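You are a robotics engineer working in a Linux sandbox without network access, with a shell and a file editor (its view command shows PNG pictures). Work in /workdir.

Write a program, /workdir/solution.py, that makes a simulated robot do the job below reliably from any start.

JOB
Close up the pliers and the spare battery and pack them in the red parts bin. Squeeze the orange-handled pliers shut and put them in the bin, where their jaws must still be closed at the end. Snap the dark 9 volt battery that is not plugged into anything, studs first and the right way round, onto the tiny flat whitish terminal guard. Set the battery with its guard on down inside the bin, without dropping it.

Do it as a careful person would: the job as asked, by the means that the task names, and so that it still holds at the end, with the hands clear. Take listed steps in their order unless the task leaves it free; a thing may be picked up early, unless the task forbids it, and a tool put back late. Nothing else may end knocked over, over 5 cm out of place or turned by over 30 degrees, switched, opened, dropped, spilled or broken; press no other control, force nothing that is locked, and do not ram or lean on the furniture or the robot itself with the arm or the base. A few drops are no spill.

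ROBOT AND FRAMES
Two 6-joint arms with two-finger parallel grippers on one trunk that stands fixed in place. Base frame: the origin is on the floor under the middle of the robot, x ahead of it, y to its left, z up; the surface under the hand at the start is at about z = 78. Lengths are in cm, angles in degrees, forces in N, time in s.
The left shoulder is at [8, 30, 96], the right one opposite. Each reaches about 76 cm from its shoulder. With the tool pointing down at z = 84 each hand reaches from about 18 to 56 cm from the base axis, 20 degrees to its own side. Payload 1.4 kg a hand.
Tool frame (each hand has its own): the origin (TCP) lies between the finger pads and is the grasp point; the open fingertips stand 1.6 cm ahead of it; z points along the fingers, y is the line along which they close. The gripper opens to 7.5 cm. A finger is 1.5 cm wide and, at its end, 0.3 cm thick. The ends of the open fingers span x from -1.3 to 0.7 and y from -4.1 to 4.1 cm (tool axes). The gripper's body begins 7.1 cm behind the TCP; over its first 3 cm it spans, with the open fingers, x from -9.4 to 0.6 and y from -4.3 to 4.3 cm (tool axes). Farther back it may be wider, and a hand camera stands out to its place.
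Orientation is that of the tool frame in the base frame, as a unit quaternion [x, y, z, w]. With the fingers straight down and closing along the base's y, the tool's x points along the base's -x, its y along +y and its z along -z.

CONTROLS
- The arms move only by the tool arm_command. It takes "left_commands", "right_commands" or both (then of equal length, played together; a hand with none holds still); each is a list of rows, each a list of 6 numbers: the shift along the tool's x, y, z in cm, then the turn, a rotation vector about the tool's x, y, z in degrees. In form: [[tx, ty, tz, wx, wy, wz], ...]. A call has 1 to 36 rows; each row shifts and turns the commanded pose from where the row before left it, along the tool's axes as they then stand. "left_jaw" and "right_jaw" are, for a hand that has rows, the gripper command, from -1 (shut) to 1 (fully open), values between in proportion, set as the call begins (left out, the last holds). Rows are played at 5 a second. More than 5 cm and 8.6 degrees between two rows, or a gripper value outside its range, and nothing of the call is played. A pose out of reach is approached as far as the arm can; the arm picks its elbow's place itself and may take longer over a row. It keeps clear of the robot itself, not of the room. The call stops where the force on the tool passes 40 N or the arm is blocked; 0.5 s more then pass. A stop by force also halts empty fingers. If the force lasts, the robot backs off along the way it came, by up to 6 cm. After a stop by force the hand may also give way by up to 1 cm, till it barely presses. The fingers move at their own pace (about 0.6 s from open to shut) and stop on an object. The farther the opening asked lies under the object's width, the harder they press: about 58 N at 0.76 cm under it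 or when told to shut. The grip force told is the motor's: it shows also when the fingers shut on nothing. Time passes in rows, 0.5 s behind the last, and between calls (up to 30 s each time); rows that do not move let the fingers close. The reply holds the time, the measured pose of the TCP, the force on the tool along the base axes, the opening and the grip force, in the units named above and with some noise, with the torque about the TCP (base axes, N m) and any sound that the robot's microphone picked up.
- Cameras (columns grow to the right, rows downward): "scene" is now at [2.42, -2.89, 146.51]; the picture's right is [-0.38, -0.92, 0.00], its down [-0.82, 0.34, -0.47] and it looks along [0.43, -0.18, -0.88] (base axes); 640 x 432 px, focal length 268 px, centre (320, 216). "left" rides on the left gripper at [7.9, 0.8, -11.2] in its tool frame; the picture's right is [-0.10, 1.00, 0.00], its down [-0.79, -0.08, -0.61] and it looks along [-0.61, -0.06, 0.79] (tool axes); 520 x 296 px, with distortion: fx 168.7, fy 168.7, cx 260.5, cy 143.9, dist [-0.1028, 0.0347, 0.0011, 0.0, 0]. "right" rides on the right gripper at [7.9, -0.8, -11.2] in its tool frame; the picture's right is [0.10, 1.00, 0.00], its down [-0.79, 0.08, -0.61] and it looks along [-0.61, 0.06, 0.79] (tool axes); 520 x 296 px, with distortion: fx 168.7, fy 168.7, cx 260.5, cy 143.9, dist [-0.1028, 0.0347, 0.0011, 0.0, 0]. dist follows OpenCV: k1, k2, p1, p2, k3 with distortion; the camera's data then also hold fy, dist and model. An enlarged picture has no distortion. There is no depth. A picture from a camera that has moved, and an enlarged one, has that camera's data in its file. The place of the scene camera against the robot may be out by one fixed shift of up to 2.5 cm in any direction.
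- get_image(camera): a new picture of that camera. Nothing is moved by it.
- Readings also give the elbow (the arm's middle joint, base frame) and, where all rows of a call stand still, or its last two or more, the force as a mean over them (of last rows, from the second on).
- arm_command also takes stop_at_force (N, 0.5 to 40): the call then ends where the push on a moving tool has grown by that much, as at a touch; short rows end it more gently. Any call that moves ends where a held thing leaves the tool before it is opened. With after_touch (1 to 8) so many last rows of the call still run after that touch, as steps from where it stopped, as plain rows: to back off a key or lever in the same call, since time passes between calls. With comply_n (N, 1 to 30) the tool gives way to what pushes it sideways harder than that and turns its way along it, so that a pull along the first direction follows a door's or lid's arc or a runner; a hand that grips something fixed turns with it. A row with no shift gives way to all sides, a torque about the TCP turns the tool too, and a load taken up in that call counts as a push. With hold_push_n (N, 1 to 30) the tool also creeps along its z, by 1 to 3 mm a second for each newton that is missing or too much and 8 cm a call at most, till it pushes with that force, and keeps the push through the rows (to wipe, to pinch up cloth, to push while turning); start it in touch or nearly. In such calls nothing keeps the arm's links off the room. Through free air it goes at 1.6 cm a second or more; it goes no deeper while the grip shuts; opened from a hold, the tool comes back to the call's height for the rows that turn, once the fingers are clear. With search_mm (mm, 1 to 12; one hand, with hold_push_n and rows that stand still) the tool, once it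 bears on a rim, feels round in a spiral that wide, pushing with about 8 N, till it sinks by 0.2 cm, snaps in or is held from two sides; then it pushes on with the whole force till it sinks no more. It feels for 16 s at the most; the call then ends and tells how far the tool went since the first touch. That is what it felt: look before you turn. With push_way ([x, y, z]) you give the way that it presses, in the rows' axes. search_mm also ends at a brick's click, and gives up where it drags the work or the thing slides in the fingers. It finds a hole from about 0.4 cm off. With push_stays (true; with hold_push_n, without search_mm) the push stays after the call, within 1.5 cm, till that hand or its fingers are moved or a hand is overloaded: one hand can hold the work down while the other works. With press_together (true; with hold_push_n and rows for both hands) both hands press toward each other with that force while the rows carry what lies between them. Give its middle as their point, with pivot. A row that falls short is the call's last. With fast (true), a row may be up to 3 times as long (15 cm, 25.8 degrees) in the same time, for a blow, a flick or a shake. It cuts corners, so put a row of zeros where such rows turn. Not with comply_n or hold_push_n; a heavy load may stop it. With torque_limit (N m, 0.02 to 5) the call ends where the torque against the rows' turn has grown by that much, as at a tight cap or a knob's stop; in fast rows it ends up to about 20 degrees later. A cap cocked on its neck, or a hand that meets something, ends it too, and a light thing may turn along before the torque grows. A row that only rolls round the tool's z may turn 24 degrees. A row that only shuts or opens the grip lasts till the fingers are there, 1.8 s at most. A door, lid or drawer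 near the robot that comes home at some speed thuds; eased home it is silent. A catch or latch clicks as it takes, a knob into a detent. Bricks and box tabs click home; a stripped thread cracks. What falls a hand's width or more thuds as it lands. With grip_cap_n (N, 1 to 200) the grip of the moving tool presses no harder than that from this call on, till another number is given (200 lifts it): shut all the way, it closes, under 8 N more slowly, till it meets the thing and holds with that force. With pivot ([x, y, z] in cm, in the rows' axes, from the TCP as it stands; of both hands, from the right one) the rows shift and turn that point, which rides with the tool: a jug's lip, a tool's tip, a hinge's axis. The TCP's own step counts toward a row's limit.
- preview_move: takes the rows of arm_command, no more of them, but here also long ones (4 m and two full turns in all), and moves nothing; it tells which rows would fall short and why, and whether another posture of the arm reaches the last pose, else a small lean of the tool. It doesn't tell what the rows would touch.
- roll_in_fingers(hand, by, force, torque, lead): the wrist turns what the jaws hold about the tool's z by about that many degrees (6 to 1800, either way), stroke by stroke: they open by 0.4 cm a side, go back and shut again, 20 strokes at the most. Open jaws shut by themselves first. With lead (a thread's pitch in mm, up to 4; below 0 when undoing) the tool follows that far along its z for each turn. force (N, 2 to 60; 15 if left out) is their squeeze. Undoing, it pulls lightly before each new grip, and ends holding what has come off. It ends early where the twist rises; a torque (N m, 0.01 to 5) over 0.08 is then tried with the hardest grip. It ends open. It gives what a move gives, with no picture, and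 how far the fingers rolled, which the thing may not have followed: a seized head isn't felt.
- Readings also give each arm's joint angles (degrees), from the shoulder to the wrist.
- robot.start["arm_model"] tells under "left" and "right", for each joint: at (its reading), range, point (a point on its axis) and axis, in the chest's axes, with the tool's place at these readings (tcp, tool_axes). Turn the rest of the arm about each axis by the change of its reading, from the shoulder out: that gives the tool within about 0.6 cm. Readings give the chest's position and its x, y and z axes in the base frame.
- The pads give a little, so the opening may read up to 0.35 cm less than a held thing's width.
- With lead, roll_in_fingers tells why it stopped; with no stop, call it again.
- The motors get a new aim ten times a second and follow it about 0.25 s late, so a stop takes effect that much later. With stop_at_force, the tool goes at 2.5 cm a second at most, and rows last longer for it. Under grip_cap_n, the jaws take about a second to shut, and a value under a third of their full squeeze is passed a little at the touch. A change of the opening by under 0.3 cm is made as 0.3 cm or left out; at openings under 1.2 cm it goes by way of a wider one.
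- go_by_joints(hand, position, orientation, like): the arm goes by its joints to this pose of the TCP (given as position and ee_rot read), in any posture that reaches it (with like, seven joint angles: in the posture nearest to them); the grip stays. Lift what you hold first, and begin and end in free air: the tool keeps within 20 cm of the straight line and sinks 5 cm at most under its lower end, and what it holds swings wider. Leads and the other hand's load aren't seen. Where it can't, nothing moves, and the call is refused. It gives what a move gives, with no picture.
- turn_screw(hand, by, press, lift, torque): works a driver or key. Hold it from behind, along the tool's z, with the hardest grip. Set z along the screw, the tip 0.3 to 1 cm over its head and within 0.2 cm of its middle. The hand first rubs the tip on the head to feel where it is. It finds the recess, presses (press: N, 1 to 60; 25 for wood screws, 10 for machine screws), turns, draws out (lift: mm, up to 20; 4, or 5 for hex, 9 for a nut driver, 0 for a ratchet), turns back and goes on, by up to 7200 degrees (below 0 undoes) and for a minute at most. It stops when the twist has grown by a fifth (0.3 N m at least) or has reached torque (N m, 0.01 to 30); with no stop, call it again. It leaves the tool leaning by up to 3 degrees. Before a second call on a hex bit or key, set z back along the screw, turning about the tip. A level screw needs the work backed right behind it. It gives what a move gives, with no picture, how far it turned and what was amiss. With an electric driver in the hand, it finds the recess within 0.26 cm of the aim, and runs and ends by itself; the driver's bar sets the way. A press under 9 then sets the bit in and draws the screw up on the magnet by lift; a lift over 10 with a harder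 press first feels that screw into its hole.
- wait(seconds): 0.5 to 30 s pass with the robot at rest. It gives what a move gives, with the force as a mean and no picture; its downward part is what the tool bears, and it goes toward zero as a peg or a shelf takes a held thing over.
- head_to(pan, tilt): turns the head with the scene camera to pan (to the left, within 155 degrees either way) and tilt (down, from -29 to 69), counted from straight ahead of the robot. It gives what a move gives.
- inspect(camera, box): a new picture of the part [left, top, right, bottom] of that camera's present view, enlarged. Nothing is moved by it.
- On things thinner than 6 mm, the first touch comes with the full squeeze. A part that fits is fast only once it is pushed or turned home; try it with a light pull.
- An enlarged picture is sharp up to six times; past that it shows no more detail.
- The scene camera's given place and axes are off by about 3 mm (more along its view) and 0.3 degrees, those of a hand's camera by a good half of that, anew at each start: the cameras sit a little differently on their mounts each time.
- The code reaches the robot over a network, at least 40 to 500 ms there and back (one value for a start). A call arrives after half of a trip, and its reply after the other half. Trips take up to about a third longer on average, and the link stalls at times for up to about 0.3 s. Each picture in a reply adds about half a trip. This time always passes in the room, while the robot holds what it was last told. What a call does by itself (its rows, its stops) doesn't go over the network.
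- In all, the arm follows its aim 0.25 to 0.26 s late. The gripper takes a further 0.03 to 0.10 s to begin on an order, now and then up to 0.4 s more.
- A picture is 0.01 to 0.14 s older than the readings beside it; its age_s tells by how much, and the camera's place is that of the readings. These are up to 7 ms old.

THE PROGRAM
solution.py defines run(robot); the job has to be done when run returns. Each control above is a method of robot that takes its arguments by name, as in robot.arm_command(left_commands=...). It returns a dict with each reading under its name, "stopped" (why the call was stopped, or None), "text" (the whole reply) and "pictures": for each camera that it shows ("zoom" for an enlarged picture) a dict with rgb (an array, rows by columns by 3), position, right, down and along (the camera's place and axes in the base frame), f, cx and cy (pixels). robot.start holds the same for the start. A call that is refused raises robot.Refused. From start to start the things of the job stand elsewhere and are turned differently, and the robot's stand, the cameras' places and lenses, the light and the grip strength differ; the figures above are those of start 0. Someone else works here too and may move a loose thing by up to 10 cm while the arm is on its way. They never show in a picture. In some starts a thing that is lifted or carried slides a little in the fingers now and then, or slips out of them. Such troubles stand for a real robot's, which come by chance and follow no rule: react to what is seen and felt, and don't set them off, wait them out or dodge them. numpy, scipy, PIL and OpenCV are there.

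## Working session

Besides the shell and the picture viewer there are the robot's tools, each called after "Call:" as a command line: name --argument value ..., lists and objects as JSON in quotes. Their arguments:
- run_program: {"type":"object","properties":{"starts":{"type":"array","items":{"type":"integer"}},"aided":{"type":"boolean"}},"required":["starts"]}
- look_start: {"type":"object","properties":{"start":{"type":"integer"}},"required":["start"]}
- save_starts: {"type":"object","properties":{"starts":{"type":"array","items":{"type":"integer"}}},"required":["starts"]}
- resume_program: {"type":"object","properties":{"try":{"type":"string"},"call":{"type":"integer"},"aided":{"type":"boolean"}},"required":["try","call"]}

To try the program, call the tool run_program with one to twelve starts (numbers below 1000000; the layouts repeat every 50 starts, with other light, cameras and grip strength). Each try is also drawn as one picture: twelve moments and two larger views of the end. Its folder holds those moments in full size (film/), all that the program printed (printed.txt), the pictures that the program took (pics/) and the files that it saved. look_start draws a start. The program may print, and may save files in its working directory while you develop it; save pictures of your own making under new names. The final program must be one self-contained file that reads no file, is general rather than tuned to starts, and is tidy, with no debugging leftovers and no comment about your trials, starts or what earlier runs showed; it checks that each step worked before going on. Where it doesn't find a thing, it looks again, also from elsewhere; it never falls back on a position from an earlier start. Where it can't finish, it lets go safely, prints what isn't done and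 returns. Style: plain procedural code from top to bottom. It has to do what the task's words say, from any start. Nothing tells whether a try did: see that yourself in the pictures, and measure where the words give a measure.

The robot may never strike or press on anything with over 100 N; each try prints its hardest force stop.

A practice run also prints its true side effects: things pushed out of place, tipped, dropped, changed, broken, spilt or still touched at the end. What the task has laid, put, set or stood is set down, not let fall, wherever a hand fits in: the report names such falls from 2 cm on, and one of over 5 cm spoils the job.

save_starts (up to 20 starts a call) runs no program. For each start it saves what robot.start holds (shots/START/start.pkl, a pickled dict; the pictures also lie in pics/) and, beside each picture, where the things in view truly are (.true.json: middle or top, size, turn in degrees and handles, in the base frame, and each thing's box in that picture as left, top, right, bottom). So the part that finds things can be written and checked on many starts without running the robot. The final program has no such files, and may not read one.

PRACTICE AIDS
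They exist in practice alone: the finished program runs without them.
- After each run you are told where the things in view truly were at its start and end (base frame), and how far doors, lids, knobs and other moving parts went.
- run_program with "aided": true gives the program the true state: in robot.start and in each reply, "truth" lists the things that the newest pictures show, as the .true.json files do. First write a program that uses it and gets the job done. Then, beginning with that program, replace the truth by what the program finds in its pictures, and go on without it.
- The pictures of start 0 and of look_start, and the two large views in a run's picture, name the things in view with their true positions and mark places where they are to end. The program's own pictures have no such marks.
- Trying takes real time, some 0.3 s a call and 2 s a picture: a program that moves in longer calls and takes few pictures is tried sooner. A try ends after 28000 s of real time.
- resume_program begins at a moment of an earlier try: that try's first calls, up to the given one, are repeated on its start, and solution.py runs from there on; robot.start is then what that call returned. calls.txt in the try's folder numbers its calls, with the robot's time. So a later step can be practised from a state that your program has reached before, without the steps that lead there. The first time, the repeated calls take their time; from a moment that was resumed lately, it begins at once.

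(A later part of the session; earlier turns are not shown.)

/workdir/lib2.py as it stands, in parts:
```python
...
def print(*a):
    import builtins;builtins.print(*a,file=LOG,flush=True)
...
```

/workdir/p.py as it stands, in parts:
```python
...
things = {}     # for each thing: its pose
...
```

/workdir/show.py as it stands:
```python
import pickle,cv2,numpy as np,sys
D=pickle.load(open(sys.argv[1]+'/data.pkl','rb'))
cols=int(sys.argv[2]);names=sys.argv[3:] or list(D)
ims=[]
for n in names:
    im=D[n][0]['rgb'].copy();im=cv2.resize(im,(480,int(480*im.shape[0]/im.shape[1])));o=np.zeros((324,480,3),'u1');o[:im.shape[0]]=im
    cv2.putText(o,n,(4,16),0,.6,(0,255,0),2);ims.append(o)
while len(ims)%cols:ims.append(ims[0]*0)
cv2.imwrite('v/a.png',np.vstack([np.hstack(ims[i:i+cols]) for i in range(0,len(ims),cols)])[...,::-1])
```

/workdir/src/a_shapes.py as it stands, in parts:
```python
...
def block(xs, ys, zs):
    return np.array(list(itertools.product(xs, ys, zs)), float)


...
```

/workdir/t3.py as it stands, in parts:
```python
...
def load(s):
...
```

```bash
cd /workdir && cat runs/011_start8/log.txt; python3 show.py runs/011_start8 2 low0 low1 low2 low3
```

```text
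left to [45.73 19.2  89.24] err [0.21 0.05 0.46] [-0.36 -0.15 -0.07] F [2.8, -0.7, 1.8] None t 4.6
left to [45.73 19.2  84.24] err [ 0.    0.02 -0.11] [-0.2  -0.15 -0.11] F [-2.1, 1.3, 1.6] None t 5.7
left to [45.73 19.2  84.24] err [-0.11  0.08 -0.2 ] [0.09 0.1  0.31] F [-2.3, 2.2, -1.6] None t 6.7
left to [45.73 19.2  82.74] err [ 0.01 -0.09  0.18] [ 0.41 -0.15 -0.03] F [0.9, -0.6, 3.8] None t 7.9
left to [45.73 19.2  82.74] err [-0.06 -0.02 -0.19] [0.26 0.2  0.01] F [0.2, 0.1, 1.8] None t 8.8
left to [45.73 19.2  81.94] err [0.01 0.01 0.07] [0.04 0.   0.16] F [0.6, -0.4, 1.1] None t 10.1
left to [45.73 19.2  81.94] err [ 0.   -0.01  0.04] [0.04 0.   0.16] F [0.2, -0.4, 1.4] None t 10.9
left to [46.07 22.35 82.74] err [-0.53  0.08 -0.87] [-0.18  1.13 -0.2 ] F [0.0, -0.5, -3.8] None t 12.7
left to [46.07 22.35 82.74] err [ 0.08 -0.12  0.15] [-0.16  0.02 -0.45] F [2.6, 0.4, -3.8] None t 13.6
left to [46.15 22.23 88.89] err [0.01 0.01 0.07] [ 0.06 -0.34 -0.  ] F [0.2, 0.2, -2.3] None t 15.0
left to [40. 14. 87.] err [0.31 0.09 0.44] [-0.3  -0.87  0.31] F [-4.8, 3.2, -0.9] None t 16.7
left to [40. 14. 87.] err [0.16 0.04 0.06] [-0.21 -0.28  0.07] F [-4.8, 3.8, -0.2] None t 17.6
left to [40. 14. 87.] err [ 0.03 -0.15  0.06] [-0.02 -0.1  -0.03] F [-1.0, 1.8, 0.2] None t 18.5
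step [0, 0, 3] err [-0.22  0.09 -0.81] [25.1, 13.6, 0.0, 110.2, 32.8, 87.9, -4.6]
   1.2 [-0.21  0.09 -0.81] [25.1, 13.6, 0.0, 110.2, 32.8, 87.9, -4.6]
   2.4 [-0.21  0.08 -0.8 ] [25.1, 13.6, 0.0, 110.2, 32.8, 87.9, -4.6]
   4.1 [-0.2   0.09 -0.77] [25.1, 13.6, 0.0, 110.2, 32.8, 87.9, -4.6]
   6.8 [-0.18  0.05 -0.76] [25.1, 13.5, 0.0, 110.1, 32.8, 87.9, -4.6]
   11.5 [-0.16  0.03 -0.73] [25.1, 13.5, 0.0, 110.1, 32.8, 87.9, -4.6]
   20.2 [-0.14 -0.01 -0.64] [25.1, 13.5, 0.0, 110.0, 32.8, 87.9, -4.6]
step [0, 0, -3] err [-0.03  0.02  0.26] [25.0, 14.7, 0.0, 113.9, 26.8, 87.9, -4.6]
   1.2 [-0.04  0.03  0.26] [25.0, 14.7, 0.0, 113.9, 26.8, 87.9, -4.6]
   2.4 [-0.04  0.    0.23] [25.1, 14.7, 0.0, 113.9, 26.7, 87.9, -4.6]
   4.1 [-0.05  0.01  0.22] [25.1, 14.7, 0.0, 113.9, 26.7, 87.9, -4.6]
   6.8 [-0.06  0.01  0.21] [25.1, 14.7, 0.0, 114.0, 26.7, 87.9, -4.6]
   11.4 [-0.07  0.02  0.17] [25.1, 14.7, 0.0, 114.0, 26.7, 87.9, -4.6]
   20.1 [-0.09  0.03  0.12] [25.1, 14.8, 0.0, 114.0, 26.7, 87.9, -4.6]
step [2, 0, 0] err [-0.16  0.05 -0.04] [23.9, 18.3, 0.0, 109.8, 27.2, 87.7, -5.5]
   1.2 [-0.15  0.05 -0.03] [23.9, 18.3, 0.0, 109.8, 27.2, 87.8, -5.5]
   2.4 [-0.15  0.05 -0.03] [23.9, 18.3, 0.0, 109.8, 27.2, 87.8, -5.5]
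   4.1 [-0.15  0.05 -0.03] [23.9, 18.3, 0.0, 109.8, 27.2, 87.8, -5.5]
   6.8 [-0.13  0.04 -0.02] [23.9, 18.3, 0.0, 109.8, 27.2, 87.8, -5.5]
   11.5 [-0.11  0.04 -0.01] [23.9, 18.3, 0.0, 109.7, 27.2, 87.8, -5.5]
   20.2 [-0.09  0.04 -0.02] [23.9, 18.3, 0.0, 109.7, 27.3, 87.8, -5.5]
step [-2, 0, 0] err [-0.06 -0.01 -0.44] [25.1, 16.1, 0.0, 113.5, 26.8, 87.9, -4.6]
   1.2 [-0.07 -0.01 -0.46] [25.1, 16.1, 0.0, 113.5, 26.8, 87.9, -4.6]
   2.4 [-0.08 -0.01 -0.46] [25.1, 16.1, 0.0, 113.5, 26.8, 87.9, -4.6]
   4.1 [-0.09 -0.01 -0.46] [25.1, 16.1, 0.0, 113.5, 26.8, 87.9, -4.6]
   6.8 [-0.1  -0.02 -0.46] [25.1, 16.1, 0.0, 113.5, 26.8, 87.9, -4.6]
   11.5 [-0.11 -0.02 -0.46] [25.1, 16.1, 0.0, 113.6, 26.8, 87.9, -4.6]
   20.2 [-0.14 -0.02 -0.47] [25.1, 16.0, 0.0, 113.6, 26.8, 87.9, -4.6]
step [0, 2, 0] err [-0.2  -0.01 -0.51] [22.3, 14.5, 0.0, 115.8, 26.4, 87.1, -7.0]
   1.1 [-0.21  0.   -0.52] [22.3, 14.5, 0.0, 115.8, 26.5, 87.1, -7.0]
   2.3 [-0.21  0.01 -0.52] [22.3, 14.5, 0.0, 115.8, 26.5, 87.1, -7.0]
   4.1 [-0.22  0.01 -0.52] [22.3, 14.5, 0.0, 115.8, 26.4, 87.1, -7.0]
   6.8 [-0.22  0.02 -0.52] [22.3, 14.5, 0.0, 115.8, 26.4, 87.1, -7.0]
   11.5 [-0.23  0.04 -0.52] [22.3, 14.4, 0.0, 115.9, 26.4, 87.1, -7.0]
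   20.2 [-0.23  0.05 -0.55] [22.2, 14.4, 0.0, 115.9, 26.4, 87.1, -7.0]
step [0, -2, 0] err [-0.35  0.09 -0.08] [25.1, 14.6, 0.0, 114.7, 26.4, 87.8, -4.6]
   1.1 [-0.35  0.08 -0.07] [25.1, 14.6, 0.0, 114.7, 26.4, 87.8, -4.6]
   2.3 [-0.34  0.07 -0.07] [25.1, 14.6, 0.0, 114.7, 26.4, 87.8, -4.6]
   4.0 [-0.34  0.07 -0.07] [25.2, 14.6, 0.0, 114.7, 26.4, 87.8, -4.6]
   6.7 [-0.33  0.06 -0.06] [25.2, 14.6, 0.0, 114.7, 26.4, 87.8, -4.6]
   11.4 [-0.32  0.05 -0.06] [25.2, 14.6, 0.0, 114.6, 26.4, 87.8, -4.6]
   20.0 [-0.28  0.01 -0.06] [25.2, 14.7, 0.0, 114.6, 26.4, 87.8, -4.6]
small [0, 0, -0.15] [-0.32  0.   -0.05]
small [0, 0, -0.15] [-0.3   0.    0.06]
small [0, 0, -0.15] [-0.16 -0.03  0.13]
small [0, 0, -0.15] [-0.09 -0.04  0.17]
small [0, 0, -0.15] [-0.08 -0.01  0.17]
small [0, 0, -0.15] [-0.06 -0.07  0.18]
small [0, 0, -0.15] [-0.05 -0.11  0.2 ]
small [0, 0, -0.15] [-0.02  0.    0.23]
small [0, 0, -0.15] [-0.01 -0.11  0.37]
small [0, 0, -0.15] [-0.02 -0.11  0.26]
small [0.1, 0, 0] [-0.12 -0.07  0.12]
small [0.1, 0, 0] [-0.24 -0.08  0.05]
small [0.1, 0, 0] [-0.34 -0.02 -0.09]
small [0.1, 0, 0] [-0.41  0.02 -0.11]
small [0.1, 0, 0] [-0.39  0.05 -0.13]
small [0.1, 0, 0] [-0.37 -0.02 -0.16]
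small [0.1, 0, 0] [-0.47 -0.02 -0.15]
small [0.1, 0, 0] [-0.36 -0.05 -0.04]
small [0.1, 0, 0] [-0.42 -0.09 -0.16]
small [0.1, 0, 0] [-0.28 -0.1  -0.15]
small [0, 0.1, 0] [-0.24 -0.06 -0.15]
small [0, 0.1, 0] [-0.21 -0.09 -0.17]
small [0, 0.1, 0] [-0.15 -0.1  -0.17]
small [0, 0.1, 0] [-0.08 -0.04 -0.17]
small [0, 0.1, 0] [-0.08 -0.14 -0.17]
small [0, 0.1, 0] [-0.03 -0.15 -0.18]
small [0, 0.1, 0] [-0.02 -0.13 -0.18]
small [0, 0.1, 0] [-0.06 -0.13 -0.23]
small [0, 0.1, 0] [ 0.01 -0.12 -0.26]
small [0, 0.1, 0] [-0.06 -0.12 -0.33]
small [0, 0, 0.15] [-0.05 -0.11 -0.45]
small [0, 0, 0.15] [-0.1  -0.08 -0.6 ]
small [0, 0, 0.15] [-0.24 -0.03 -0.73]
small [0, 0, 0.15] [-0.3  -0.01 -0.83]
small [0, 0, 0.15] [-0.38  0.1  -0.92]
small [0, 0, 0.15] [-0.36  0.09 -0.92]
small [0, 0, 0.15] [-0.4   0.09 -0.87]
small [0, 0, 0.15] [-0.37  0.11 -0.89]
small [0, 0, 0.15] [-0.41  0.1  -0.97]
small [0, 0, 0.15] [-0.36  0.13 -0.9 ]
```

View /workdir/v/a.png

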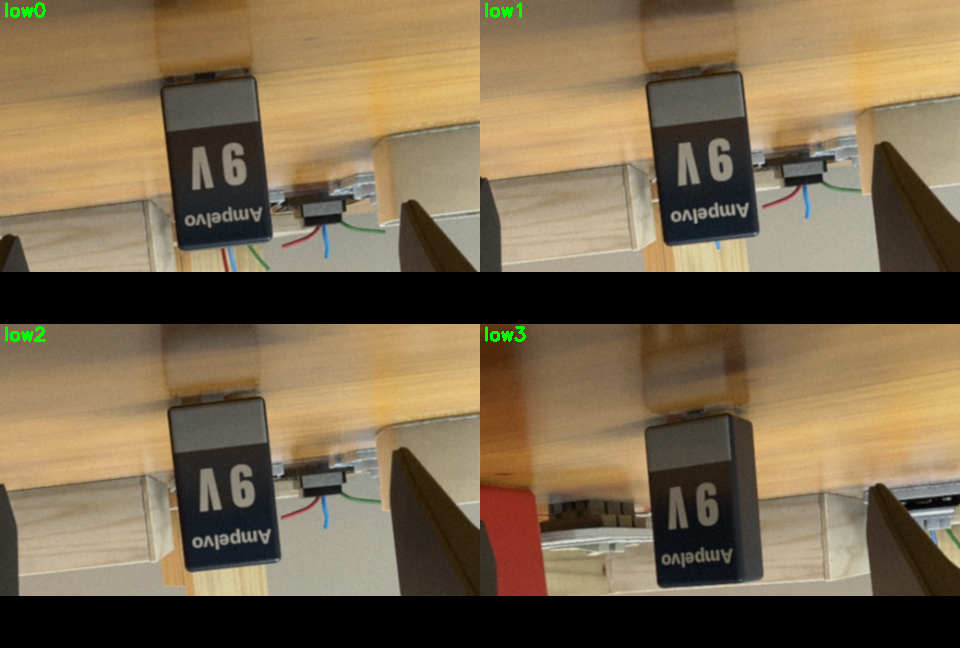

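```bash
cd /workdir
cat > t4.py <<'E'
import pickle,numpy as np,cv2
from t3 import *
np.set_printoptions(precision=2,suppress=True,linewidth=200)
def proj(c,p):
    d=np.atleast_2d(p)-c['position'];z=d@c['along']
    return np.c_[c['cx']+c['f']*(d@c['right'])/z,c['cy']+c['f']*(d@c['down'])/z]
pts=[];tiles=[]
for s in range(40):
    st=pickle.load(open(f'shots/{s}/start.pkl','rb'));c=st['pictures']['scene'];load(s)
    g=block(np.arange(40,66),np.arange(-35,36),(78,));uv=proj(c,g).astype(int)
    uv=uv[(uv>0).all(1)&(uv<[640,432]).all(1)]
    im=c['rgb'].astype('f4');wood=np.median(im[uv[:,1],uv[:,0]],0)
    L=np.log((im+6)/(wood+6));u=L[...,0]-L[...,1];v=L[...,2]-L[...,1]
    if s%4==0:print(s,wood)
    m=proj(c,things['bin'][:3,3]+[-6,3,0])[0].astype(int)
    cls=np.zeros(im.shape,'u1')
    cls[(abs(u)<.2)&(abs(v)<.4)]=(120,100,0)
    cls[(u>.55)&(v>.45)]=(255,0,0)
    cls[(u>.35)&(v<.45)]=(255,150,0)
    grey=(u<-.08)&(v>.45)
    cls[grey&(L[...,1]<-.35)]=(0,0,255);cls[grey&(L[...,1]>=-.35)]=(255,255,255)
    f=lambda a:cv2.getRectSubPix(a,(200,150),tuple(map(float,m)))
    tiles.append(np.vstack([f(c['rgb']),f(cls)]))
cv2.imwrite('v/a.png',np.vstack([np.hstack(tiles[i:i+8]) for i in range(0,32,8)])[...,::-1])
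E
python3 t4.py
```

```text
[[-32.5  24.3  92.3  53.8  17.7 -61. ]] [34.2] 7.105427357601002e-15 560
0 [159. 102.  54.]
4 [153. 106.  49.]
8 [160. 108.  54.]
12 [157. 108.  54.]
16 [151.   97.5  55. ]
20 [159. 110.  52.]
24 [157.5 118.   60. ]
28 [129.  89.  43.]
32 [162. 102.  55.]
36 [143. 100.  50.]
```

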